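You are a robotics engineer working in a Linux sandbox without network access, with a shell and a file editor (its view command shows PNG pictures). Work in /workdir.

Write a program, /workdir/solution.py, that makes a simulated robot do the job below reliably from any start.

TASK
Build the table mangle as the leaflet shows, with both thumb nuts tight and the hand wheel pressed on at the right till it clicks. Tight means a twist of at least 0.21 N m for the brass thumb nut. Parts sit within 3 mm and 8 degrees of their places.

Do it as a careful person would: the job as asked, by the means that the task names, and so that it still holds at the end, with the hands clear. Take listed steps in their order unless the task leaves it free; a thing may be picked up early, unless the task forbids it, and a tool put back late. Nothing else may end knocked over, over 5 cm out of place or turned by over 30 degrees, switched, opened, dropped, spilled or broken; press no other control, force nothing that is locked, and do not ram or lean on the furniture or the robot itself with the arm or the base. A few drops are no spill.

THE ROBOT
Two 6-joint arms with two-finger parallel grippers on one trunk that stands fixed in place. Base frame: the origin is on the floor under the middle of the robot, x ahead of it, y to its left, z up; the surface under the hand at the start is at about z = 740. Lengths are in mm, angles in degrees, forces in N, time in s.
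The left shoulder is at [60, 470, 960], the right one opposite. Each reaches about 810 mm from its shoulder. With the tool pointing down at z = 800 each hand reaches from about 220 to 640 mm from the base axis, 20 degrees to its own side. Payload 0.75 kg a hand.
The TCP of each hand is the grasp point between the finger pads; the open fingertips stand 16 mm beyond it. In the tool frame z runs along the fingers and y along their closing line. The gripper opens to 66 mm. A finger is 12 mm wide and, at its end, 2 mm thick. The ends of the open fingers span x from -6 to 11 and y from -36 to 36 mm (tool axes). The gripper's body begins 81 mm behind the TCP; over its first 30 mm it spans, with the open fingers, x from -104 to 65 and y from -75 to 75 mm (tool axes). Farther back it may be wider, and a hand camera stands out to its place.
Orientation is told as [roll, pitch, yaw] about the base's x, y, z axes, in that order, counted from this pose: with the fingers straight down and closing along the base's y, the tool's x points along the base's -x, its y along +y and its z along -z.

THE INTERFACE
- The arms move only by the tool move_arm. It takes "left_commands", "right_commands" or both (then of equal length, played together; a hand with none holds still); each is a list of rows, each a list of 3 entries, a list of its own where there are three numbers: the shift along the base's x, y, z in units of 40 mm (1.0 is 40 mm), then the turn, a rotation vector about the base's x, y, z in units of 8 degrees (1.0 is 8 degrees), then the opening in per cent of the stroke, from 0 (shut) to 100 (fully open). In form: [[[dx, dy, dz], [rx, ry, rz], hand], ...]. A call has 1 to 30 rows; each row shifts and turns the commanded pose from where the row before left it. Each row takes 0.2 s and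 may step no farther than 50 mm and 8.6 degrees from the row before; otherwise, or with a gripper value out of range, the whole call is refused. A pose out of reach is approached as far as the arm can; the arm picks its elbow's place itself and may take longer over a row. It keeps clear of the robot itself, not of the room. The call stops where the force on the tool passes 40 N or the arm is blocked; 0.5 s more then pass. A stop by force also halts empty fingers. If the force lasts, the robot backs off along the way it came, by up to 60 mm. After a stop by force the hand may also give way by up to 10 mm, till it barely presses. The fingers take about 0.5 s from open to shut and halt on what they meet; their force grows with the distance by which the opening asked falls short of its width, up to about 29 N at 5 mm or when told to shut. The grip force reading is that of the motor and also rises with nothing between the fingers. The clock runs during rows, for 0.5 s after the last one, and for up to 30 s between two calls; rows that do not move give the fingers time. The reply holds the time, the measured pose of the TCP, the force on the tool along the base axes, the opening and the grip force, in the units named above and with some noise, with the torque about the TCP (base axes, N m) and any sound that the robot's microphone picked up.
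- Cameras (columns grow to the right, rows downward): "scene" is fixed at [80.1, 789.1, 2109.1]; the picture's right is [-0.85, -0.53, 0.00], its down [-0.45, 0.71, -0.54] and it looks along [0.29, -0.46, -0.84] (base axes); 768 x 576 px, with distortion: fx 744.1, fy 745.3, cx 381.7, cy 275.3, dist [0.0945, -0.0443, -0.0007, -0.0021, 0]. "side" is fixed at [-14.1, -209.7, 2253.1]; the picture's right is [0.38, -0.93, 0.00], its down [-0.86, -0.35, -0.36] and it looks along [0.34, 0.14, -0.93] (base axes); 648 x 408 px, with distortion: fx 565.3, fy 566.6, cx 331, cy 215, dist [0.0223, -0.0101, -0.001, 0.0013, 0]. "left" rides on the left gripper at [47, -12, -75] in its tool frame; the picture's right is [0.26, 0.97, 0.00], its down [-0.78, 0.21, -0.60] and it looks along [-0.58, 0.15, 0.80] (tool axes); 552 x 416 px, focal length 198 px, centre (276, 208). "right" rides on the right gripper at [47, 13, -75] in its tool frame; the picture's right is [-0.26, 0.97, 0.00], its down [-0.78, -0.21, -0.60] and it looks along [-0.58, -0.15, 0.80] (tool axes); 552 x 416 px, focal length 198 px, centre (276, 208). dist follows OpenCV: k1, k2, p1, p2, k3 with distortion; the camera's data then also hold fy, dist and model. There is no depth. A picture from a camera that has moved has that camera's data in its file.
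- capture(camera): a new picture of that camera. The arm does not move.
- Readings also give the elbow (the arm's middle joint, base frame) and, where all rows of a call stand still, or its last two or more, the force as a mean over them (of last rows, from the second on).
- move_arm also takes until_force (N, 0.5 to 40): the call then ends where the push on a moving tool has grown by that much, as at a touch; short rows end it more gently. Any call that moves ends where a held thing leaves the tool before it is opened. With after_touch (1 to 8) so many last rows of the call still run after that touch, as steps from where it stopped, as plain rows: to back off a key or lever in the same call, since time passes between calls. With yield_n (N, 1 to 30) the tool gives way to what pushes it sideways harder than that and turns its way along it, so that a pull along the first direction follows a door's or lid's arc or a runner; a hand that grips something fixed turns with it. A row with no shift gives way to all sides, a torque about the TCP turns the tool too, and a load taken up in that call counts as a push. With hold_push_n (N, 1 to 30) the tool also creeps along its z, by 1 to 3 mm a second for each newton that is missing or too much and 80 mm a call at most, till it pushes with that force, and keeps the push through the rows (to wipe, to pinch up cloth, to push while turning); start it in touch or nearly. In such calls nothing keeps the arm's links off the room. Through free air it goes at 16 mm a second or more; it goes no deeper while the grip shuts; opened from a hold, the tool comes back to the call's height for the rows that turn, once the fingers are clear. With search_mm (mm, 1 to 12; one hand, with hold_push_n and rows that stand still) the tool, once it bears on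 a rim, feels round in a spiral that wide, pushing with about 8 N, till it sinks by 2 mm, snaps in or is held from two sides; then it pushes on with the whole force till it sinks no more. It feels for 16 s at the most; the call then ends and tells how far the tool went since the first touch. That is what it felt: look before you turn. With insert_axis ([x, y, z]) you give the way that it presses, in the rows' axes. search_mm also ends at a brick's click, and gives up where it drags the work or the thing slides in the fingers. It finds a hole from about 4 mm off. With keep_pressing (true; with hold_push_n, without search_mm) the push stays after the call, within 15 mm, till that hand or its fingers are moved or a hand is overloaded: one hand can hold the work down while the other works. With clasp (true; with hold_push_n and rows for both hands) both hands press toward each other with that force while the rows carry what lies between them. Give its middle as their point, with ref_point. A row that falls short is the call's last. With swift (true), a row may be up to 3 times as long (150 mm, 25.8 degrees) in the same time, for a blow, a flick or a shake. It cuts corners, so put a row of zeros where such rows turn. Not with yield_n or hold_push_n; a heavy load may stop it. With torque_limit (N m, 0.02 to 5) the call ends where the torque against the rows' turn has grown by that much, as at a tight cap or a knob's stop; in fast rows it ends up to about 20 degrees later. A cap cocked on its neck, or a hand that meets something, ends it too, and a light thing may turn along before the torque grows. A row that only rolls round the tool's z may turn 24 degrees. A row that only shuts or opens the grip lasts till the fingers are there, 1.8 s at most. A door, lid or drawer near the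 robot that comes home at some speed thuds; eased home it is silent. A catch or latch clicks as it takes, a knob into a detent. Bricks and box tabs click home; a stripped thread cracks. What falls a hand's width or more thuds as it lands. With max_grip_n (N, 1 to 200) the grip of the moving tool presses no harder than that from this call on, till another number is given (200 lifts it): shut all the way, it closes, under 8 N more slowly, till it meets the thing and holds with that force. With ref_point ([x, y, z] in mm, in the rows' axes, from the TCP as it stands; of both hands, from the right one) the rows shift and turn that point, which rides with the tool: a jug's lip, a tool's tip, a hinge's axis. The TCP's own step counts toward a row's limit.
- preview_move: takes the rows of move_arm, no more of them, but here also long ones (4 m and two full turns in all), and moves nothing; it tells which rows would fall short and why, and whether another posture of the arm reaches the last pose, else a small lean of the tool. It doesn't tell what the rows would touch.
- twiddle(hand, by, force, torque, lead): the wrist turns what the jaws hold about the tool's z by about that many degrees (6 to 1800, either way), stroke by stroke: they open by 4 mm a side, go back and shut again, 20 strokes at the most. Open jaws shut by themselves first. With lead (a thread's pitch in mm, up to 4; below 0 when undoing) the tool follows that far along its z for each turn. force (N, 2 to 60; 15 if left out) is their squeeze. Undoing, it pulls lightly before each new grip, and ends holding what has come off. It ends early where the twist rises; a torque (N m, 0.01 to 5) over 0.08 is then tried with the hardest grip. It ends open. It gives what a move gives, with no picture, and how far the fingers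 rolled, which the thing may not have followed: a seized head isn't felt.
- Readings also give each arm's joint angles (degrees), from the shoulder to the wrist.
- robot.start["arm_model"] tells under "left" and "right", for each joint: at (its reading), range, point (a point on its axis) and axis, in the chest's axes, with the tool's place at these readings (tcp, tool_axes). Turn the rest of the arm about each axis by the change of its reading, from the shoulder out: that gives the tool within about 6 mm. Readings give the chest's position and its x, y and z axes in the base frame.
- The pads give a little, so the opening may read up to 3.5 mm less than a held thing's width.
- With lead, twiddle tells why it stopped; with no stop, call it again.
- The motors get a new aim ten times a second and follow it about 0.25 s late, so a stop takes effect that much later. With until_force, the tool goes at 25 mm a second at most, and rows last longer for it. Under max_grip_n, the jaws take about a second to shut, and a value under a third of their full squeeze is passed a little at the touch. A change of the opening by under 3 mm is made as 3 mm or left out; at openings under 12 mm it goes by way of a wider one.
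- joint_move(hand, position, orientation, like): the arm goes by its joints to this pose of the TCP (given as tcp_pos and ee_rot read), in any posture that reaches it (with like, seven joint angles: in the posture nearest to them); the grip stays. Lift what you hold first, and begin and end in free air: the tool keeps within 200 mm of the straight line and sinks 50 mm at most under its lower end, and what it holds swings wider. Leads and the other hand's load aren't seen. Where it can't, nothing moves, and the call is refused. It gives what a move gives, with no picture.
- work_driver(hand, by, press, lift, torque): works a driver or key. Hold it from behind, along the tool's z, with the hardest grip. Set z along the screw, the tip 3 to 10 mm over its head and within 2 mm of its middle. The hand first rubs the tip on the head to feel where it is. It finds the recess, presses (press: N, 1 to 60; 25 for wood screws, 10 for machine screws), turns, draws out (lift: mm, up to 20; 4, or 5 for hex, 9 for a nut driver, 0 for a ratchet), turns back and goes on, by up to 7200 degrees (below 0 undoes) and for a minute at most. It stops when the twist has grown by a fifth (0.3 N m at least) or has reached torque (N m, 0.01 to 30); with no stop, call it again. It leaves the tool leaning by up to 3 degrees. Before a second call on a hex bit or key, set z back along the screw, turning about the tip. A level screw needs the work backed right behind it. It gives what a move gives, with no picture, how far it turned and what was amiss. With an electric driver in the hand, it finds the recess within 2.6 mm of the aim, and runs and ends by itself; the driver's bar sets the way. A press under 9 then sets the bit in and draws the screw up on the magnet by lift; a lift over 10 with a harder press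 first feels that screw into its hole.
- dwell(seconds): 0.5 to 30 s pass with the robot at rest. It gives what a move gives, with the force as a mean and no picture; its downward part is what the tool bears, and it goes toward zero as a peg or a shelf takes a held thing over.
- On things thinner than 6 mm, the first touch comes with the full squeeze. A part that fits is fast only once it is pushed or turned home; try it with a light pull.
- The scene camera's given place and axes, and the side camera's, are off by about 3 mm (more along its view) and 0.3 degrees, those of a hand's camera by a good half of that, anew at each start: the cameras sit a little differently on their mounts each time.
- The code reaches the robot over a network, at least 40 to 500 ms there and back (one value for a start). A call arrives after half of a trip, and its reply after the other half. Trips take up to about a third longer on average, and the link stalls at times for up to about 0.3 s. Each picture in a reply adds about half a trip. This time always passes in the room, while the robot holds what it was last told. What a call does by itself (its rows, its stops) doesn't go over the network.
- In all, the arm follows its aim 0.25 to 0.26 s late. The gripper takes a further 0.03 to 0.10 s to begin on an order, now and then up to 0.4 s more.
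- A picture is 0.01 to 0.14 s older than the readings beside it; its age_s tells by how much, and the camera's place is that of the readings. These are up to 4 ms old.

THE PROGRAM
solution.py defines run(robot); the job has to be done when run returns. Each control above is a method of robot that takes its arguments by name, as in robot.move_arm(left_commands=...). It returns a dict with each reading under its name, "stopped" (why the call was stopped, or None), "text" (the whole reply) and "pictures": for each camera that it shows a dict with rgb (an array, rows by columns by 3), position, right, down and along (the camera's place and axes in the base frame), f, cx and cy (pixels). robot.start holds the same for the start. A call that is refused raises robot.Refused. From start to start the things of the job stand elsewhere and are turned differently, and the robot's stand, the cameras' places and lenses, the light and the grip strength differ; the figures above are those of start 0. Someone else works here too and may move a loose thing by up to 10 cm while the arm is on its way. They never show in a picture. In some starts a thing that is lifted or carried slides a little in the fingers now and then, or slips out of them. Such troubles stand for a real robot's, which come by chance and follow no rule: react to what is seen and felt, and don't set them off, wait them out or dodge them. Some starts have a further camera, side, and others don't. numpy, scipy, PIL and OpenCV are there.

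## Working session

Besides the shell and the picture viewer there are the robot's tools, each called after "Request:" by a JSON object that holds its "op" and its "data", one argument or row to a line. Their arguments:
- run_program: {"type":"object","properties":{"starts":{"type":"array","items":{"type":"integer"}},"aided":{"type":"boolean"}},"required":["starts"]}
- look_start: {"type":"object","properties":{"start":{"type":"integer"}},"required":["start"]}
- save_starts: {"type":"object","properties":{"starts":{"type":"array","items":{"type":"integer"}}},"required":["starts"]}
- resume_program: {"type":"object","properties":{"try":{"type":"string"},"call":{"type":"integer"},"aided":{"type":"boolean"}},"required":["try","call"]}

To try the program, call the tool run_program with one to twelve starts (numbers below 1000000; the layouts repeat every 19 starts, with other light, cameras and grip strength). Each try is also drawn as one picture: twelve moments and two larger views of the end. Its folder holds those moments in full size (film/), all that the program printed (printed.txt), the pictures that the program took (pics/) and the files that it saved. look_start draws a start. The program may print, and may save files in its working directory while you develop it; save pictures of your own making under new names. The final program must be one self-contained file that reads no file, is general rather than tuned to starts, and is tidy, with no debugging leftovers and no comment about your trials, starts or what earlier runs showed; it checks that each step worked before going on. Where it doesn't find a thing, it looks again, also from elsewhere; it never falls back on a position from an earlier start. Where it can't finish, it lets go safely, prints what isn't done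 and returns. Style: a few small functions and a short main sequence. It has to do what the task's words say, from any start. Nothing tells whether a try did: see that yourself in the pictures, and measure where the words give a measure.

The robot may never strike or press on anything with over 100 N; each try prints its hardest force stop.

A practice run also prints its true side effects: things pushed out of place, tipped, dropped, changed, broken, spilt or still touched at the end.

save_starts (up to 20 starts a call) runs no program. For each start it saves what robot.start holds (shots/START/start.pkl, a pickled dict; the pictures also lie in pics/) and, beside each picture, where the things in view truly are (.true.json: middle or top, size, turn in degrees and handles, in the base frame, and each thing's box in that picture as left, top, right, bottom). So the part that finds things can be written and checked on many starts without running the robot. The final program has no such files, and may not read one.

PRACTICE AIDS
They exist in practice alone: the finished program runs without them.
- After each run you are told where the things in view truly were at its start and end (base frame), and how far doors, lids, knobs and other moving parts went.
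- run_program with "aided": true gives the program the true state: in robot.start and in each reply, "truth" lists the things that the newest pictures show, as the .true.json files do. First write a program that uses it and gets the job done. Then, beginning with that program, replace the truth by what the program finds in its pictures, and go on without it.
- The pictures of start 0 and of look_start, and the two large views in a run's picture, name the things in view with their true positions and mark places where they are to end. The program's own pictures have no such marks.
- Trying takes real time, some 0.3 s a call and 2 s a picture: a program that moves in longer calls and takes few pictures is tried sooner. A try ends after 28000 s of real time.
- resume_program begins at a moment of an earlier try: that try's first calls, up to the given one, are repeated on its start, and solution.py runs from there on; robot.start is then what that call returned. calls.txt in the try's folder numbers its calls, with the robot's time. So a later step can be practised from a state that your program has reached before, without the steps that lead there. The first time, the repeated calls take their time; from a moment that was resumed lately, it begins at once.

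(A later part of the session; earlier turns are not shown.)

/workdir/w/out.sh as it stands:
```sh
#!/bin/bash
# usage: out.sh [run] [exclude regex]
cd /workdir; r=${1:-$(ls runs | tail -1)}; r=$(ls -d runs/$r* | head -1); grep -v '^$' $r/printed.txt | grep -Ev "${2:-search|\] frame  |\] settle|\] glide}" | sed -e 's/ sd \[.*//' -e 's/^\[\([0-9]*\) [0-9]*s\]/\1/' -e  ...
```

```bash
cd /workdir; w/out.sh 026 'search|\] frame  |\] settle|\] glide|\] slide ([0-9]{3}|[2-9][0-9])'
```

```text
280 == SNAP 3
280 ===== grey roller 0
280 take:l c1.2 w40 t13 az2v L7 z27
288 loose grey roller left 0.84 117 [ 0. -0.1 -0. 0. 0. 0. ]
291 loose grey roller left 0.82 102 [ 0.2 -0.1 0.3 -0. -0. 0.1]
295 width 39.5 40 33.6 [-0.4 0.8 0.9 -0.1 -0. 0.1]
297 held grey roller left 0.86 101 [ 0.1 0. 0.1 0.1 -0.1 0. ]
297 put:l c1.3 w40 t29 az-13v L21 z68
304 held grey roller left 0.78 91 [-0.3 0.1 0.3 -0.1 -0.1 0. ]
307 held grey roller left 0.82 83 [ 0.2 -0.6 0.5 0.2 0. -0. ]
311 approach [ 2.1 0.3 6.1 -0.6 -0.5 0.1]
315 approach [ 0.1 0.4 2.7 -0.1 0. -0.1]
316 slide 19.7 [ 2. -0.3 19.7 -0.1 -0.6 -0.5] [ 3. -1.5 -0.3]
317 slide 16.7 [-0.5 0.5 16.7 -0.1 -0. -0.3] [ 0.8 -1.8 -1. ]
318 slide 17.4 [ 1.5 0.2 17.4 -0.1 -0.6 -0.4] [ 0.8 -0.2 -0.3]
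319 slide 16.2 [-0. 0.9 16.2 0. -0.1 -0.2] [ 1.2 -0.7 -1.1]
320 slide 14.6 [-0.7 0.8 14.6 0.1 0.1 -0.2] [ 0.3 -1.6 -2.4]
321 slide 14.5 [ 0.9 0.2 14.5 -0. -0.4 -0.5] [ 2.6 -1.5 -1.7]
322 slide 13.0 [ 0.4 0. 13. -0.1 -0.5 -0.5] [ 2.4 -2.6 -0.4]
323 slide 12.9 [ 0.2 -0.1 12.9 -0.2 -0.4 -0.5] [-0.1 -0.3 -1.4]
324 slide 12.8 [ 0.1 -0.1 12.8 -0.2 -0.4 -0.5] [ 0.6 -0.1 -1.7]
327 held grey roller left 0.84 82 [ 0.1 0.6 -0.7 -0.1 -0.1 -0.1]
331 approach [-0.1 0. -1.7 -0.2 0.2 0.1]
332 slide 14.2 [ 1.3 -0.3 14.2 -0.3 -0.4 0.1] [-1.6 1.2 2.3]
333 slide 14.1 [ 1.1 -0.5 14.1 -0.3 -0.3 0.1] [-2.3 2.5 1.4]
336 held grey roller left 0.81 79 [0.2 0. 0. 0. 0. 0. ]
340 approach [ 0.7 -0.1 -0. -0.2 0.1 0.2]
344 approach [ 0.8 -0.8 2.2 -0.3 -0.3 -0.1]
348 approach [ 0.8 -0.1 1. -0. -0.1 0.1]
349 slide 16.2 [ 2.9 -2.8 16.2 -0.3 -0.4 0.1] [ 0.7 -0.9 0.6]
350 slide 14.0 [ 1.8 -1.6 14. -0. -0. 0.1] [ 0.9 -0.9 0.6]
351 slide 13.0 [ 3. -2.7 13. -0.3 -0.3 0.1] [ 0.2 -1.4 0.9]
352 slide 10.9 [ 2.3 -2. 10.9 -0.1 -0.1 0.2] [ 1. -1.2 0.4]
353 slide 8.7 [ 2.4 -2.4 8.7 -0.2 -0.1 0.3] [-1.5 -0.1 1.4]
354 slide 8.7 [ 2.4 -2.4 8.7 -0.2 -0.1 0.3] [-3.3 0.8 3.7]
355 slide 8.7 [ 2.4 -2.6 8.7 -0.2 -0.1 0.3] [-3.1 0.6 4. ]
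358 held grey roller left 0.73 76 [ 0. 0.1 -0.1 0. 0.1 0.1]
362 approach [-0. 0.1 -0. -0.2 0. 0.3]
363 slide 12.8 [-1.3 1.1 12.8 -0.3 -0. 0.1] [ 0.7 -1.8 0.8]
364 slide 9.7 [-2.4 0.1 9.7 -0.1 0.1 -0.2] [-2.2 -0.9 2. ]
365 slide 8.8 [-2. 0.2 8.8 0.1 -0.2 -0.1] [-1.2 0.4 2.3]
366 slide 7.9 [-1.4 0. 7.9 -0.1 -0.2 -0. ] [ 1.4 -2.2 1.6]
369 held grey roller left 0.80 77 [-0.2 -0.1 0.1 0. -0.8 0. ]
373 approach [-0.2 -1. -0.1 -0.2 0.1 0.1]
377 approach [-0.7 0.6 -3.4 0.1 0.3 0.2]
381 approach [ 1.1 -0.7 2.4 -0.3 -0.4 0.1]
385 approach [-0. 0.6 -0.5 0.1 0.1 0.1]
386 slide 12.3 [-2.1 -0.3 12.3 0.3 0.2 0. ] [ 1.2 -0.7 1.6]
387 slide 11.0 [-0.8 -1.2 11. 0. -0.1 0. ] [ 2.2 -1.7 1.9]
388 slide 10.8 [-0.3 -1.6 10.8 -0. -0.3 0. ] [ 2.6 -2.2 1.1]
389 slide 8.8 [-1.2 -0.6 8.8 0.1 0. 0.2] [ 1.6 -0.8 0.2]
390 slide 8.2 [ 0.5 -2.5 8.2 -0.2 -0.5 -0.2] [ 2.9 -1.5 0.4]
391 slide 5.4 [-0.6 -0.6 5.4 0.1 -0.2 0.3] [ 1.6 -1.1 1. ]
392 slide 3.0 [ 0.1 -1.7 3. -0.3 -0.2 0. ] [ 1.4 -0.4 1.7]
393 slide 1.3 [-0.1 -1.4 1.3 0. -0.1 0. ] [-1. 1.8 2.4]
394 slide 1.2 [ 1.2 -1.6 1.2 0. -0.2 0.1] [-1. 1.2 3. ]
395 held grey roller left 0.83 84 [-0.3 0.1 0.1 -0. 0.2 0. ]
395 misfit [2.2 1.5]
399 seat grey roller left 0.79 84 [ 1.6 -1.8 0.3 0.1 0. -0.2]
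399 seated True
399 == SNAP 4
399 ===== cream roller 0
399 take:l c0.8 w40 t24 az-54^ L21 z27
407 loose cream roller left 0.87 148 [ 0.2 0.2 -0.1 0. 0. -0.1]
409 loose cream roller left 0.85 141 [-0.3 0.3 -0. 0. 0. -0. ]
411 width 39.2 40 32.6 [-0.2 -0.6 0.8 -0.3 0.1 -0.1]
413 held cream roller left 0.89 142 [-0.3 0.6 -0.3 0.3 -0. 0.2]
413 put:l c1.3 w40 t24 az-81^ L11 z108
420 held cream roller left 0.80 126 [ 0. -0.4 0.9 0.2 -0. 0.1]
422 held cream roller left 0.79 125 [-0. 0.2 -0.1 0.2 -0. 0. ]
426 approach [ 1.3 -1. 4.8 -0.3 -0.4 0.1]
430 approach [ 0.2 -0.3 0.5 -0.1 0. 0.4]
437 held cream roller left 0.77 122 [-0. -0. 0.2 0.1 0. -0. ]
441 approach [ 0.6 0.9 -3. -0.1 0.2 0.4]
445 approach [ 0. -0.3 0.8 -0. -0.1 -0. ]
450 held cream roller left 0.74 118 [ 0.1 -0.3 -0.4 -0. -0. -0. ]
454 approach [ 0.7 0.4 -0.4 0.1 0. 0.2]
458 approach [-0.1 -0.6 2.2 -0.2 -0.1 -0.2]
463 held cream roller left 0.79 125 [ 0.5 0.6 -0.3 -0. 0. 0.1]
467 approach [-0.4 -0.3 -2.3 -0.1 0.1 -0.2]
471 approach [ 0.1 -1. -0.3 -0.1 -0.3 -0.5]
475 approach [-0.2 -0.2 -2.4 -0.1 0.1 -0.1]
491 held cream roller left 0.28 44 [-0.1 -0.3 0.2 0.2 -0.1 -0.6]
495 approach [-0.6 -2.3 2.3 -0.3 -0. 0.4]
499 approach [-1.5 -3.6 -1.7 -0.1 0.2 -0.3]
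503 approach [ 0.3 1.1 2.7 0.2 -0.4 -0.3]
507 approach [ 0.5 -0.4 0.3 -0. 0. 0.2]
515 held cream roller left 0.39 62 [-0.8 -0. 0.6 0.3 -0.9 -0.8]
519 approach [-0.8 -2.1 0. -0.1 -0.1 -0. ]
523 approach [ 0.1 -0.6 1. -0.2 -0.2 0. ]
529 held cream roller left 0.40 63 [ 0.6 -0.1 0.4 0.1 -0.4 -0.1]
533 approach [ 0.4 -0.8 -1.4 -0.3 0.1 0.2]
537 approach [-1. -0.3 0.2 -0. 0.3 -0.2]
541 approach [-0.7 0.5 -2.6 0.1 0.2 -0.2]
553 held cream roller left 0.54 87 [-2.9 0.2 1.1 -0.1 -0.5 0.2]
557 approach [ 0.5 -0.2 3.9 -0.2 -0.3 0. ]
the cream roller does not go in
566 put:l c1.4 w40 t28 az-68^ L21 z108
the left arm was stopped: stopped in row 12 (left hand): the arm was blocked; the commanded pose is now the measured one
568 put:l c1.4 w40 t28 az-68^ L21 z108
572 held cream roller left 0.74 113 [ 2.1 -0.4 0.5 -0. 11.7 0.7]
577 held cream roller left 0.79 121 [-0.3 -0. 0.6 -0.1 -0.1 0.1]
581 approach [ 1.1 0. 1.3 -0. -0.3 0.1]
585 approach [ 0.6 -0.6 1.8 -0.2 -0.3 -0.1]
589 approach [ 3.2 -1.2 2.6 -0.3 -1. 0.1]
593 approach [ 1. -0.2 0.5 -0.1 -0.3 0.3]
600 held cream roller left 0.79 121 [ 0.2 0.1 -0.9 -0. 0.1 -0. ]
604 approach [ 0.6 0.2 1.2 0.1 -0.2 -0.1]
608 approach [ 1. 0.7 -1.6 0.2 -0.2 0.2]
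612 approach [-0.2 0.2 1.1 0.1 0. 0.1]
617 held cream roller left 0.79 121 [-0. 0.4 0.2 -0. -0. -0.1]
621 approach [ 1. -0.3 -0.2 -0.1 -0.3 -0.2]
625 approach [ 1.1 0.7 1.2 0. -0.2 -0. ]
629 approach [-1.5 2.4 -3.5 0.4 0.7 -0. ]
633 approach [ 1.2 -0.2 3. -0. -0.3 0.1]
643 slide 19.0 [ 0.3 -0.3 19. -0.4 -0.6 -0.1] [-4.6 2.1 -0.5]
644 slide 16.8 [ 0.6 -0.5 16.8 -0.6 -0.7 -0. ] [-6.3 3.2 2.7]
645 slide 13.1 [ 0.4 -0.6 13.1 -0.6 -0.8 -0. ] [-5.6 3.2 1.6]
646 slide 8.0 [-0.6 0.7 8. -0.1 -0.3 -0.1] [-8.6 3.5 -1.5]
647 slide 8.3 [-0. 0.3 8.3 -0.2 -0.5 -0.2] [-3. 2.1 -0.6]
648 slide 8.1 [-1. 0.5 8.1 -0.2 -0.2 -0.1] [-6.2 2. 0. ]
651 held cream roller left 0.35 53 [-1.2 0.3 -0.8 0. 0.9 -0.4]
the left arm was stopped: stopped in row 3 (left hand): the arm was blocked; the commanded pose is now the measured one
654 put:l c1.5 w40 t31 az27^ L12 z108
656 REFUSED joint_move it found no way there; nothing moved [ 33.1 45.7 0. 22.5 -10. 91.1 28.2]
657 REFUSED joint_move it found no way there; nothing moved [ 40. 47.1 0. 22.3 -28.4 91.1 -54.8]
661 held cream roller left 0.78 119 [-0.1 -0.4 7.9 0.1 5.9 -0.6]
665 held cream roller left 0.76 113 [-0.6 -0.3 0.4 0.1 0.1 0.1]
669 approach [-0.3 -1.5 -2.1 0.1 0.1 -0.2]
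673 approach [ 0.3 -0.7 1. -0.2 -0.1 -0.1]
689 held cream roller left 0.63 91 [ 1.4 0.1 1. -0. -2.1 -0.2]
693 approach [ 0.3 0.2 -1.2 -0.1 0.1 -0. ]
707 slide 16.0 [ 1.5 -1.3 16. -0.9 -0.4 0.6] [-5.4 2.5 5.2]
708 slide 11.8 [ 1.7 -0.9 11.8 -0.8 -0.5 0.9] [-2.6 0.1 4.1]
709 slide 7.1 [ 1.4 -1.3 7.1 -0.5 -0.1 0.3] [-1. -0.1 3.2]
710 slide 1.0 [ 0.9 -0.4 1. 0. 0.2 0.2] [-3.9 2.5 1.4]
711 slide 0.2 [ 1.8 -0.9 0.2 -0.1 -0.2 0.2] [ 3. -3.1 3.4]
712 held cream roller left 0.79 106 [-0.1 -0.2 -1.2 0.2 -0.5 0.1]
712 misfit [2.3 2. ]
716 seat cream roller left 0.76 110 [ 0. -1.5 0.5 0.1 -0.3 -0.4]
716 seated True
716 == SNAP 5
716 ===== pressure block -1
716 take:l c1.2 w25 t54 az-35v L12 z0
726 loose pressure block left 0.80 143 [-1. -0.1 -0.6 -0. -0.1 0.2]
728 loose pressure block left 0.74 172 [-0.2 0.3 0.2 0. -0. 0.3]
730 width 24.1 25 33.4 [-1.8 0.1 -0.9 0.2 0.3 -0.2]
732 held pressure block left 0.73 138 [-0.3 0.4 0.3 -0.2 0. -0.2]
732 put:l c3.8 w25 t54 az-0v L19 z140
740 held pressure block left 0.59 112 [-0.1 -0.5 0.5 -0.2 0.6 -0.2]
742 held pressure block left 0.59 110 [ 0. 0.3 -0.3 0. -0.4 0.1]
746 approach [ 0.3 -0.4 -1.7 0. -0. -0.2]
751 slide 19.4 [ 0.5 -1.2 19.4 0.2 -0.1 -0.5] [ 0.3 -0.7 0.7]
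752 slide 16.5 [ 0.5 -0.8 16.5 0.1 -0. -0.2] [ 0.3 -0.5 0.8]
753 slide 15.7 [ 0.9 -1.2 15.7 0.1 -0.6 -0.3] [-5. 2.2 7.1]
754 slide 15.5 [ 1. -1.1 15.5 0.4 -0.7 -0.5] [-5.2 4.8 8.8]
757 held pressure block left 0.61 118 [ 0.7 0.1 -0.4 -0.3 0.4 -0. ]
761 approach [-0. -0. -8.2 0.5 0.5 -0.1]
762 slide 18.0 [ 0.1 -0.2 18. 0.4 0.3 -0.2] [-1.6 2.5 2.1]
763 slide 16.0 [-0.1 -0.4 16. 0.4 0.3 -0.3] [-1.9 3.5 2.4]
764 slide 15.0 [-0.2 -0.3 15. 0.4 0.2 -0.3] [-2.2 3.4 2.5]
765 slide 13.5 [-0.1 -0. 13.5 0.5 0.2 -0.3] [-1.5 3. 2.3]
766 slide 11.0 [-0.4 -0.1 11. 0.5 0.3 -0.2] [-1.8 3.2 1.2]
767 slide 9.1 [-0.4 0. 9.1 0.4 0.2 -0.3] [-0.9 2.5 2.4]
768 slide 8.1 [-0.3 -0.2 8.1 0.4 0.2 -0.4] [-1.3 2.4 1.7]
769 slide 7.1 [-0.4 0. 7.1 0.4 0.2 -0.3] [-1.7 1.7 1.7]
770 slide 5.9 [-0.4 0. 5.9 0.5 0.2 -0.3] [-1.5 2.4 1.7]
771 slide 4.9 [-0.3 0.2 4.9 0.4 0.2 -0.3] [-1.4 2.2 3.1]
772 slide 4.0 [-0.3 -0. 4. 0.4 0.2 -0.4] [-2.1 2. 2.5]
775 held pressure block left 0.61 115 [-0.6 0. 0.2 -0. -1. -0.1]
779 approach [ 1.5 -0.9 3.4 -0.2 -0.4 -0.1]
783 approach [-0.6 0.3 -1.5 0.3 0.3 -0.1]
787 slide 19.5 [ 1.1 -0.1 19.5 0.3 0.2 -0.2] [ 2.4 -2. 0.6]
788 slide 14.7 [ 1. 0.8 14.7 0.7 0.3 -0.1] [ 2.8 -1.3 0.6]
789 slide 8.8 [ 1.2 0. 8.8 0.3 0. -0.1] [ 3. -3.7 1.7]
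790 slide 7.6 [ 1.1 0.1 7.6 0.4 0. -0.1] [ 3.8 -2.8 1.3]
791 slide 6.0 [ 1.5 -0.5 6. -0.2 0.1 0.1] [ 1.7 -2.9 1.4]
792 slide 5.8 [ 1.4 -0.4 5.8 -0.1 -0. 0.2] [ 1.9 -1.8 1.6]
793 slide 5.7 [ 1.4 -0.4 5.7 -0.1 0. 0.2] [ 2.2 -2.9 2.1]
796 held pressure block left 0.65 121 [-0.1 -0.1 0.1 0.1 -0.2 0.1]
800 approach [ 0.7 1. -0.6 0.2 -0. -0. ]
804 approach [ 0.1 -0.4 0.7 0.1 0. -0.2]
812 held pressure block left 0.60 113 [-0. -0. 0.1 -0.1 0.1 -0.1]
816 approach [ 0.4 1. 1.1 0.3 -0.1 0.2]
820 approach [-0.1 -0.4 -1.8 -0. 0. -0.2]
828 held pressure block left 0.64 119 [ 0.3 0.2 0.1 -0. 0.2 0.3]
832 approach [ 0.6 -1.1 1.8 -0.2 -0.1 -0. ]
836 approach [ 0. 1.2 -6.3 0.6 0.5 -0.1]
840 approach [-0.3 1.4 0.1 0.3 0.1 0.2]
844 approach [0.1 0.5 0.2 0.2 0.1 0.1]
848 slide 19.9 [ 1. 1. 19.9 -0. -0.1 0. ] [ 1.2 -1.8 0.3]
849 slide 13.8 [ 1.2 -0.1 13.8 -0.3 -0.2 0.1] [ 1.7 -2.4 0.4]
850 slide 8.6 [ 1.3 -0.2 8.6 -0.4 -0.2 0.2] [ 0.1 -0.8 2.3]
851 slide 8.5 [ 1.3 -0.2 8.5 -0.3 -0.3 0.2] [-0.6 0.2 2.5]
852 slide 5.9 [ 1.1 -0.2 5.9 -0.2 -0.1 0.1] [-0.4 -0.4 0.3]
853 slide 5.3 [ 1.3 -0.1 5.3 -0.5 -0.2 0.2] [ 1.2 -0.6 2.1]
854 slide 4.2 [ 1.4 -0.1 4.2 -0.5 -0.2 0.3] [ 0.7 -1.1 0.9]
855 slide 1.8 [ 1. -0.1 1.8 -0.3 -0. 0.3] [ 0.5 -0.4 -0.2]
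856 slide -0.3 [ 1.1 -0.3 -0.3 -0.2 -0.2 0.1] [ 2.5 -2.9 0.4]
857 held pressure block left 0.64 58 [ 0.6 0.1 -0.1 0.2 0.4 -0.3]
857 misfit [1.1 0.7]
861 seat pressure block left 0.74 43 [ 1.2 -0.1 0.4 0.3 -0.7 -0.4]
861 seated True
861 == SNAP 6
861 ===== pressure block 1
861 take:l c1.5 w25 t24 az-18^ L11 z0
868 loose pressure block left 0.03 6 [-1.6 9.8 0.1 -0. 0. -3.4]
the pressure block was not where it had been
868 take:l c1.4 w25 t24 az158^ L16 z-0
874 loose pressure block left 0.76 162 [ 0. 0.8 -0. 0. 0.1 -0.6]
877 loose pressure block left 0.72 147 [-0.1 -0.1 0.2 0. -0. 0.1]
879 width 24.1 25 33.2 [ 0.3 0.5 -0.1 0.1 0.2 -0. ]
881 held pressure block left 0.71 125 [-0.2 -0.1 -0.2 -0.1 0.3 -0.1]
881 put:l c1.8 w25 t23 az0^ L15 z120
887 held pressure block left 0.70 122 [-0.6 0.3 0.6 -0.1 -0.1 -0.1]
889 held pressure block left 0.70 122 [ 0.2 -0.4 0.1 0.3 -0.2 0. ]
893 approach [-0.5 -0.6 -0.7 -0.2 -0. -0.1]
897 approach [ 0.5 0.6 -1.5 0.2 -0.1 0. ]
904 held pressure block left 0.70 122 [-0. 0.5 -0.2 -0.1 0.4 0. ]
908 approach [ 0.9 0.5 0.9 -0.2 -0.3 0.1]
912 approach [-0.3 0. -0.4 0.2 0.2 0.1]
918 slide 16.9 [-0.2 0.3 16.9 0.3 -0.1 -0.1] [ 0.8 -0.8 -0.2]
919 slide 10.4 [-0.2 0.2 10.4 0.2 -0.3 -0.2] [ 0.5 -0.3 0.6]
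920 slide 7.2 [-0.2 0.2 7.2 0.3 -0.2 -0.2] [0. 0. 0.4]
921 slide 5.0 [ 0.1 0.2 5. -0. -0.1 0.1] [ 0.7 -0.6 -0.4]
922 slide 1.3 [-0.1 0. 1.3 0. 0. 0. ] [ 0.2 -0.8 0.2]
923 slide 0.8 [ 0.5 0.1 0.8 -0. -0.1 0. ] [ 0.4 -1.6 1. ]
924 held pressure block left 0.64 87 [ 0.1 0. 0.2 -0.1 -0.1 0. ]
924 misfit [0.7 0.4]
928 seat pressure block left 0.72 119 [-0.4 0.4 0.5 -0.7 -0.1 -0.4]
928 seated True
928 == SNAP 7
928 ===== buffer -1
928 take:l c1.2 w22 t36 az-38^ L13 z-1
934 loose buffer left 0.85 93 [-1.2 0. 0.7 -0.1 -0.1 -0.6]
936 loose buffer left 0.76 82 [ 0.2 0.2 0.6 -0.1 -0. 0.7]
938 width 16.8 21.6 32.4 [-2. -1.3 -0.1 0.1 0. -0.2]
the fingers missed the buffer
940 take:l c1.0 w22 t42 az-28^ L13 z0
945 loose buffer left 0.88 99 [ 1.6 1.4 0.3 -0.1 -0.1 3.9]
948 loose buffer left 0.82 89 [ 0.2 -0. 0.1 -0. -0. -0.1]
952 width 17.4 21.6 33.0 [ 0.2 0.2 1.1 0.2 -0.4 -0.1]
the fingers missed the buffer
954 take:l c1.0 w22 t36 az-64^ L13 z1
963 loose buffer left 0.83 91 [ 0.4 -0.2 -0.2 -0.1 -0. -3.3]
966 loose buffer left 0.75 81 [-0.2 0. -0. -0. 0. -0.7]
968 width 17.4 21.6 33.2 [ 0.1 0.5 -0.5 0.2 -0.2 -0.4]
the fingers missed the buffer
970 take:l c1.0 w22 t42 az-28^ L13 z1
979 loose buffer left 0.88 97 [-0.4 -0.5 0.2 0.1 -0. 1.3]
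981 loose buffer left 0.80 86 [ 0.3 0.4 -0.1 -0. -0. -0.1]
983 width 17.4 21.6 33.3 [-1.5 0.8 0.3 0.3 -0.1 0.2]
the fingers missed the buffer
Traceback (most recent call last):
 File "solution.py", line 1625, in run
 try: body(R)
 ~~~~^^^
 File "solution.py", line 1677, in job
 part=pick_part(c,name,side); mount(c,part,*fn(c)); say('seated',part.seated); part.seated=True
 ~~~~~^^^^^^^^^^^^^^^
 File "solution.py", line 1574, in mount
 raise Trouble(f'the {part.name} is not in its place')
<run_path>.Trouble: the buffer is not in its place
cpu 38 calls 985
```

```bash
cd /workdir; w/out.sh 026 'search|\] settle|\] glide|approach' | awk '$1>=420 && $1<=712' | cut -c1-100; ls runs/026_start20
```

```text
420 held cream roller left 0.80 126 [ 0. -0.4 0.9 0.2 -0. 0.1]
420 frame left 0.00 0 [0. 0. 0. 0. 0. 0.]
422 held cream roller left 0.79 125 [-0. 0.2 -0.1 0.2 -0. 0. ]
422 frame left 0.71 47 [ 0.4 0.4 -0.4 -0. 0. 0. ]
431 slide 71.5 [ 1.2 -0.4 71.5 -0.1 -0.5 -0.2] [0.3 0.3 0. ]
432 slide 68.3 [ 1.6 -0.6 68.3 -0.2 -0.8 -0.6] [ 0.5 -0.1 -0.8]
433 slide 67.3 [ 2.4 -0.8 67.3 -0.2 -1.2 -1. ] [-0.5 0. 0.7]
434 slide 67.1 [ 2.5 -0.8 67.1 -0.2 -1.3 -1.1] [-1.3 1. -0.6]
437 held cream roller left 0.77 122 [-0. -0. 0.2 0.1 0. -0. ]
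437 frame left 0.74 39 [ 0.2 -0.1 0.4 -0.1 -0.1 -0. ]
446 slide 75.3 [ 0.9 -0.8 75.3 -0.1 -0.5 -0.1] [ 0.3 0.7 -0.1]
447 slide 75.3 [ 1. -0.8 75.3 -0.1 -0.5 -0.1] [-1.8 2. -1. ]
450 held cream roller left 0.74 118 [ 0.1 -0.3 -0.4 -0. -0. -0. ]
450 frame left 0.73 51 [ 0.1 -0.2 -0.5 0. -0. -0.1]
459 slide 75.9 [ 2.3 0.5 75.9 -0.3 -0.4 -0.1] [-1.2 2. 0.2]
460 slide 75.0 [ 2.5 0.5 75. -0.3 -0.5 -0.1] [-1.6 1.5 -1.1]
463 held cream roller left 0.79 125 [ 0.5 0.6 -0.3 -0. 0. 0.1]
463 frame left 0.81 69 [0.2 0.2 0.1 0. 0. 0. ]
476 slide 68.2 [-1.8 -1.3 68.2 -0. 0.3 0.1] [-8.8 3.2 0. ]
477 slide 66.1 [-1.7 -1.2 66.1 -0. 0.2 -0.1] [-3.8 1.1 0.6]
478 slide 63.4 [-1.4 -1.2 63.4 -0. 0.1 -0. ] [-2.8 0.2 0.2]
479 slide 62.3 [-1. -1. 62.3 -0. -0. -0.1] [-2.5 1.9 1.2]
480 slide 52.5 [-0.8 0.4 52.5 0.1 -0.1 -0. ] [-4. 2. 0.8]
481 slide 45.8 [-0.7 0.4 45.8 -0.1 -0.2 -0.1] [-5.6 1.3 1.1]
482 slide 43.1 [ 0.2 0.4 43.1 -0.1 -0.5 0.1] [-6.8 3.4 1. ]
483 slide 38.9 [-0.3 0.9 38.9 -0. -0.5 0.1] [-6.1 2.7 1.6]
484 slide 35.9 [-0.1 0.7 35.9 -0.1 -0.6 0. ] [-7.7 2.7 1.4]
485 slide 32.7 [ 0.3 0.5 32.7 -0.1 -0.7 -0. ] [-8.1 3.7 1.1]
486 slide 29.4 [-0.4 0.8 29.4 -0. -0.6 -0.1] [-6.6 1.2 0.7]
487 slide 27.3 [ 0.2 0.5 27.3 -0.1 -0.6 0. ] [-6.5 1.9 1.1]
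488 slide 24.8 [-0.2 0.6 24.8 -0.1 -0.6 -0. ] [-8. 3.6 0.5]
491 held cream roller left 0.28 44 [-0.1 -0.3 0.2 0.2 -0.1 -0.6]
491 frame left 0.81 69 [-0.2 -0.1 -0.2 -0. -0.1 -0. ]
508 slide 69.6 [ 2.3 -2.4 69.6 -0. -0. 0.6] [-1. -1.4 -0.1]
509 slide 67.2 [ 2.4 -2.8 67.2 -0.1 -0. 0.8] [-3.1 -0.5 -0.8]
510 slide 65.9 [ 2.2 -2.8 65.9 -0.3 -0.1 0.8] [-4.8 2.1 3.3]
511 slide 65.9 [ 2.3 -2.8 65.9 -0.4 -0.1 0.9] [-9.8 3.5 3.3]
512 slide 65.8 [ 2.3 -2.9 65.8 -0.4 -0.1 0.8] [-10.6 4.6 2.9]
515 held cream roller left 0.39 62 [-0.8 -0. 0.6 0.3 -0.9 -0.8]
515 frame left 0.84 77 [ 0.1 -0.2 -0. -0. 0. -0. ]
524 slide 71.0 [-1.5 1. 71. -0.1 -0.2 -0.1] [ 2. -2.1 -0.1]
525 slide 71.1 [-1.1 0.9 71.1 -0.2 -0.3 -0.1] [-0.6 -1.9 -0.2]
526 slide 71.1 [-1. 0.8 71.1 -0.2 -0.4 -0.1] [ 0.8 -0.8 0.6]
529 held cream roller left 0.40 63 [ 0.6 -0.1 0.4 0.1 -0.4 -0.1]
529 frame left 0.76 64 [-0. -0. -0. 0.1 -0. 0. ]
542 slide 69.2 [ 3. 2.8 69.2 -0.1 0. 0.1] [ 1.7 -0.3 3.5]
543 slide 68.5 [ 2.9 2.9 68.5 -0.1 0.1 0.2] [-1.9 1.1 2.5]
544 slide 65.7 [ 2.7 2.2 65.7 -0.2 0.1 0.3] [ 1.5 -0.2 2.3]
545 slide 65.7 [ 3.2 2.2 65.7 -0.6 0.3 0.6] [-0.3 -0.7 3.9]
546 slide 64.2 [ 3.3 1.9 64.2 -0.6 0.3 0.7] [-3.4 2.1 6.2]
547 slide 63.5 [ 2.8 1.7 63.5 -0.6 0.3 0.6] [-0.9 1.8 10.7]
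548 slide 62.1 [ 1.9 1.2 62.1 -0.2 0.2 0.4] [-8.6 5.2 8.4]
549 slide 61.0 [ 1.7 1.3 61. -0.5 0.5 0.3] [-9.3 4.7 10. ]
550 slide 60.6 [ 1.9 1.1 60.6 -0.6 0.2 0.2] [-7.1 3.7 15.1]
553 held cream roller left 0.54 87 [-2.9 0.2 1.1 -0.1 -0.5 0.2]
553 frame left 0.84 111 [-0.1 0.2 0.1 0.1 0.1 0. ]
558 slide 77.9 [-2.2 -3.4 77.9 -0.2 -0.3 0. ] [ 0.8 0.1 -0.4]
559 slide 72.0 [-3.5 -4.2 72. -0.4 0.1 -0. ] [-2.7 2. -1.2]
560 slide 68.2 [-3. -4.1 68.2 -0.5 0. 0.2] [ 3.4 -1.7 0.1]
561 slide 60.1 [-0.8 -3.5 60.1 -0.9 -0.2 0.8] [ 3.9 -0.2 2. ]
562 slide 53.5 [-0.3 -3.7 53.5 -1.2 -0.3 0.9] [-0.5 0.9 1.1]
563 slide 52.4 [-0. -3.9 52.4 -1.4 -0.3 0.8] [-6.1 3.9 5. ]
564 slide 50.0 [-0.1 -4.1 50. -1.5 -0.2 1. ] [-3.7 2.5 4.1]
566 put:l c1.4 w40 t28 az-68^ L21 z108
568 put:l c1.4 w40 t28 az-68^ L21 z108
572 held cream roller left 0.74 113 [ 2.1 -0.4 0.5 -0. 11.7 0.7]
572 frame left 0.76 198 [ 0.2 0.2 -0.3 0. -0. 0. ]
577 held cream roller left 0.79 121 [-0.3 -0. 0.6 -0.1 -0.1 0.1]
577 frame left 0.80 172 [ 0. -0. 0.2 -0. -0. 0. ]
594 slide 73.2 [ 1.8 -0.9 73.2 -0.3 -0.5 0.4] [ 0. -0.4 1.1]
595 slide 70.8 [ 1.3 -1. 70.8 -0.3 -0.4 0.3] [0.6 0.6 1.7]
596 slide 71.1 [ 1.8 -1.4 71.1 -0.4 -0.5 0.3] [-0.9 1.2 1.5]
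597 slide 71.1 [ 1.8 -1.4 71.1 -0.4 -0.5 0.3] [-1. 1.2 1. ]
600 held cream roller left 0.79 121 [ 0.2 0.1 -0.9 -0. 0.1 -0. ]
600 frame left 0.75 154 [ 0.2 0.2 -0.1 0. 0. -0. ]
613 slide 75.3 [ 1. -0.6 75.3 -0.1 -0.3 0. ] [2.7 0.1 0.7]
614 slide 75.4 [ 1.1 -0.7 75.4 -0.1 -0.4 0. ] [ 2.9 -1. 2. ]
617 held cream roller left 0.79 121 [-0. 0.4 0.2 -0. -0. -0.1]
617 frame left 0.75 151 [ 0.2 0.1 0.1 0. 0. -0. ]
634 slide 73.7 [ 2.4 1.5 73.7 -0. -0.2 0.2] [-0.5 -0.3 -0.8]
635 slide 67.4 [ 2.1 2. 67.4 0.1 -0.2 0.2] [ 1.9 -0.4 -0.9]
636 slide 58.0 [ 0.9 0.7 58. -0. -0.2 0.1] [-3.4 1. 1.1]
637 slide 48.9 [-0.1 0.3 48.9 -0.1 -0.2 0. ] [-2.4 0.6 -0.2]
638 slide 40.6 [-0.5 0.7 40.6 -0.1 -0.3 0.1] [-3.1 1.8 -0.1]
639 slide 34.0 [-0.8 1.1 34. -0.1 -0.5 -0. ] [-3.4 1.7 -0.4]
640 slide 30.7 [-0.2 0.5 30.7 -0.3 -0.7 -0.1] [-3.8 2.1 0.6]
641 slide 25.7 [-0.2 0.5 25.7 -0.3 -0.6 -0.1] [-3. 2.1 0. ]
642 slide 22.1 [ 0.3 -0.3 22.1 -0.4 -0.7 -0. ] [-3.5 1.4 0.5]
643 slide 19.0 [ 0.3 -0.3 19. -0.4 -0.6 -0.1] [-4.6 2.1 -0.5]
644 slide 16.8 [ 0.6 -0.5 16.8 -0.6 -0.7 -0. ] [-6.3 3.2 2.7]
645 slide 13.1 [ 0.4 -0.6 13.1 -0.6 -0.8 -0. ] [-5.6 3.2 1.6]
646 slide 8.0 [-0.6 0.7 8. -0.1 -0.3 -0.1] [-8.6 3.5 -1.5]
647 slide 8.3 [-0. 0.3 8.3 -0.2 -0.5 -0.2] [-3. 2.1 -0.6]
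648 slide 8.1 [-1. 0.5 8.1 -0.2 -0.2 -0.1] [-6.2 2. 0. ]
651 held cream roller left 0.35 53 [-1.2 0.3 -0.8 0. 0.9 -0.4]
651 frame left 0.77 179 [ 0.1 0.4 -0. 0.1 -0. 0. ]
654 put:l c1.5 w40 t31 az27^ L12 z108
656 REFUSED joint_move it found no way there; nothing moved [ 33.1 45.7 0. 22.5 -10. 91.1 28.2]
657 REFUSED joint_move it found no way there; nothing moved [ 40. 47.1 0. 22.3 -28.4 91.1 -54.8]
661 held cream roller left 0.78 119 [-0.1 -0.4 7.9 0.1 5.9 -0.6]
661 frame left 0.81 112 [-0.2 -0.2 -0.3 -0. -0. 0.1]
665 held cream roller left 0.76 113 [-0.6 -0.3 0.4 0.1 0.1 0.1]
665 frame left 0.87 99 [-0.1 0. 0.1 -0. 0. 0. ]
674 slide 72.9 [ 1.1 -0.1 72.9 -0.2 -0.3 0.1] [-4. 1.8 0.6]
675 slide 70.0 [ 0.8 -0.4 70. -0.1 -0.3 -0.1] [-2.7 2.3 -0.5]
676 slide 68.9 [ 1.1 -0.7 68.9 -0.2 -0.4 -0.1] [-4.5 1.5 1.4]
677 slide 66.0 [ 0.5 -0.2 66. -0.2 -0.3 -0. ] [-4. 0.7 0.1]
678 slide 64.8 [ 0.8 -0.5 64.8 -0.3 -0.5 -0.1] [-4.9 1.4 1.2]
679 slide 59.7 [ 0.8 -0.4 59.7 -0.3 -0.6 -0.2] [-5.1 3.1 0.6]
680 slide 56.8 [ 1.1 -0.5 56.8 -0.5 -0.8 -0.1] [-6.4 2.5 0.6]
681 slide 56.4 [ 1.4 -0.6 56.4 -0.5 -1. 0. ] [-7.5 3.7 1.4]
682 slide 53.1 [ 0.5 -0.6 53.1 -0.5 -0.8 -0. ] [-7.1 4.4 -0.1]
683 slide 50.0 [ 0.6 -1.1 50. -0.7 -0.7 0. ] [-5.6 2.7 1.1]
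684 slide 47.2 [ 0.6 -0.8 47.2 -0.7 -0.9 -0. ] [-6. 1.5 0.7]
685 slide 46.3 [ 0.6 -0.6 46.3 -0.6 -0.8 -0. ] [-7.3 3.6 0.3]
686 slide 46.3 [ 1.1 -0.7 46.3 -0.7 -1. -0. ] [-7.9 3.9 1.9]
689 held cream roller left 0.63 91 [ 1.4 0.1 1. -0. -2.1 -0.2]
689 frame left 0.79 87 [ 0.1 0.1 -0. -0. -0. -0.1]
694 slide 71.9 [ 0.7 0.1 71.9 -0.1 -0. -0.2] [ 2.6 -1.9 0.4]
695 slide 68.5 [ 0.5 0.5 68.5 -0. 0. -0.1] [-0.1 0.1 0.4]
696 slide 67.4 [ 1. 0.1 67.4 -0.1 -0.2 -0.1] [ 1.3 -2.6 1.5]
697 slide 62.6 [ 0.7 -0.2 62.6 -0.2 -0.1 -0.2] [ 1.2 -1.8 1.9]
698 slide 55.5 [ 0.9 -0.8 55.5 -0.5 -0. -0.1] [ 1. -0.5 2.3]
699 slide 50.3 [ 1.4 -0.7 50.3 -0.5 -0.1 0.1] [ 0.2 -0.9 2.5]
700 slide 45.2 [ 1.5 -0.7 45.2 -0.6 -0.2 0.3] [-2.3 -0.3 3.2]
701 slide 43.3 [ 1.5 -0.9 43.3 -0.7 -0.2 0.5] [-5.3 3. 5.3]
702 slide 38.3 [ 1.5 -1.1 38.3 -0.7 -0.3 0.4] [-0.7 -0.6 2.6]
703 slide 34.3 [ 1.6 -0.9 34.3 -0.7 -0.2 0.6] [-3.8 0.7 4.4]
704 slide 31.2 [ 1.7 -0.8 31.2 -0.7 -0.3 0.8] [-4. 1.4 4.7]
705 slide 24.7 [ 1.5 -1.2 24.7 -0.9 -0.4 0.5] [ 0.5 -1.9 1.5]
706 slide 20.0 [ 1.5 -1. 20. -0.7 -0.2 0.5] [-3.3 1.8 4.4]
707 slide 16.0 [ 1.5 -1.3 16. -0.9 -0.4 0.6] [-5.4 2.5 5.2]
708 slide 11.8 [ 1.7 -0.9 11.8 -0.8 -0.5 0.9] [-2.6 0.1 4.1]
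709 slide 7.1 [ 1.4 -1.3 7.1 -0.5 -0.1 0.3] [-1. -0.1 3.2]
710 slide 1.0 [ 0.9 -0.4 1. 0. 0.2 0.2] [-3.9 2.5 1.4]
711 slide 0.2 [ 1.8 -0.9 0.2 -0.1 -0.2 0.2] [ 3. -3.1 3.4]
712 held cream roller left 0.79 106 [-0.1 -0.2 -1.2 0.2 -0.5 0.1]
712 frame left 0.76 122 [-0.1 -0.4 -0.2 -0. 0.1 0. ]
712 misfit [2.3 2. ]
calls.txt
film
film.png
log.pkl
pics
printed.txt
sheet_3.jpg
sheet_4.jpg
sheet_4b.jpg
sheet_5.jpg
sheet_6.jpg
sheet_7.jpg
snap_3.pkl
snap_4.pkl
snap_5.pkl
snap_6.pkl
snap_7.pkl
solution.py
```

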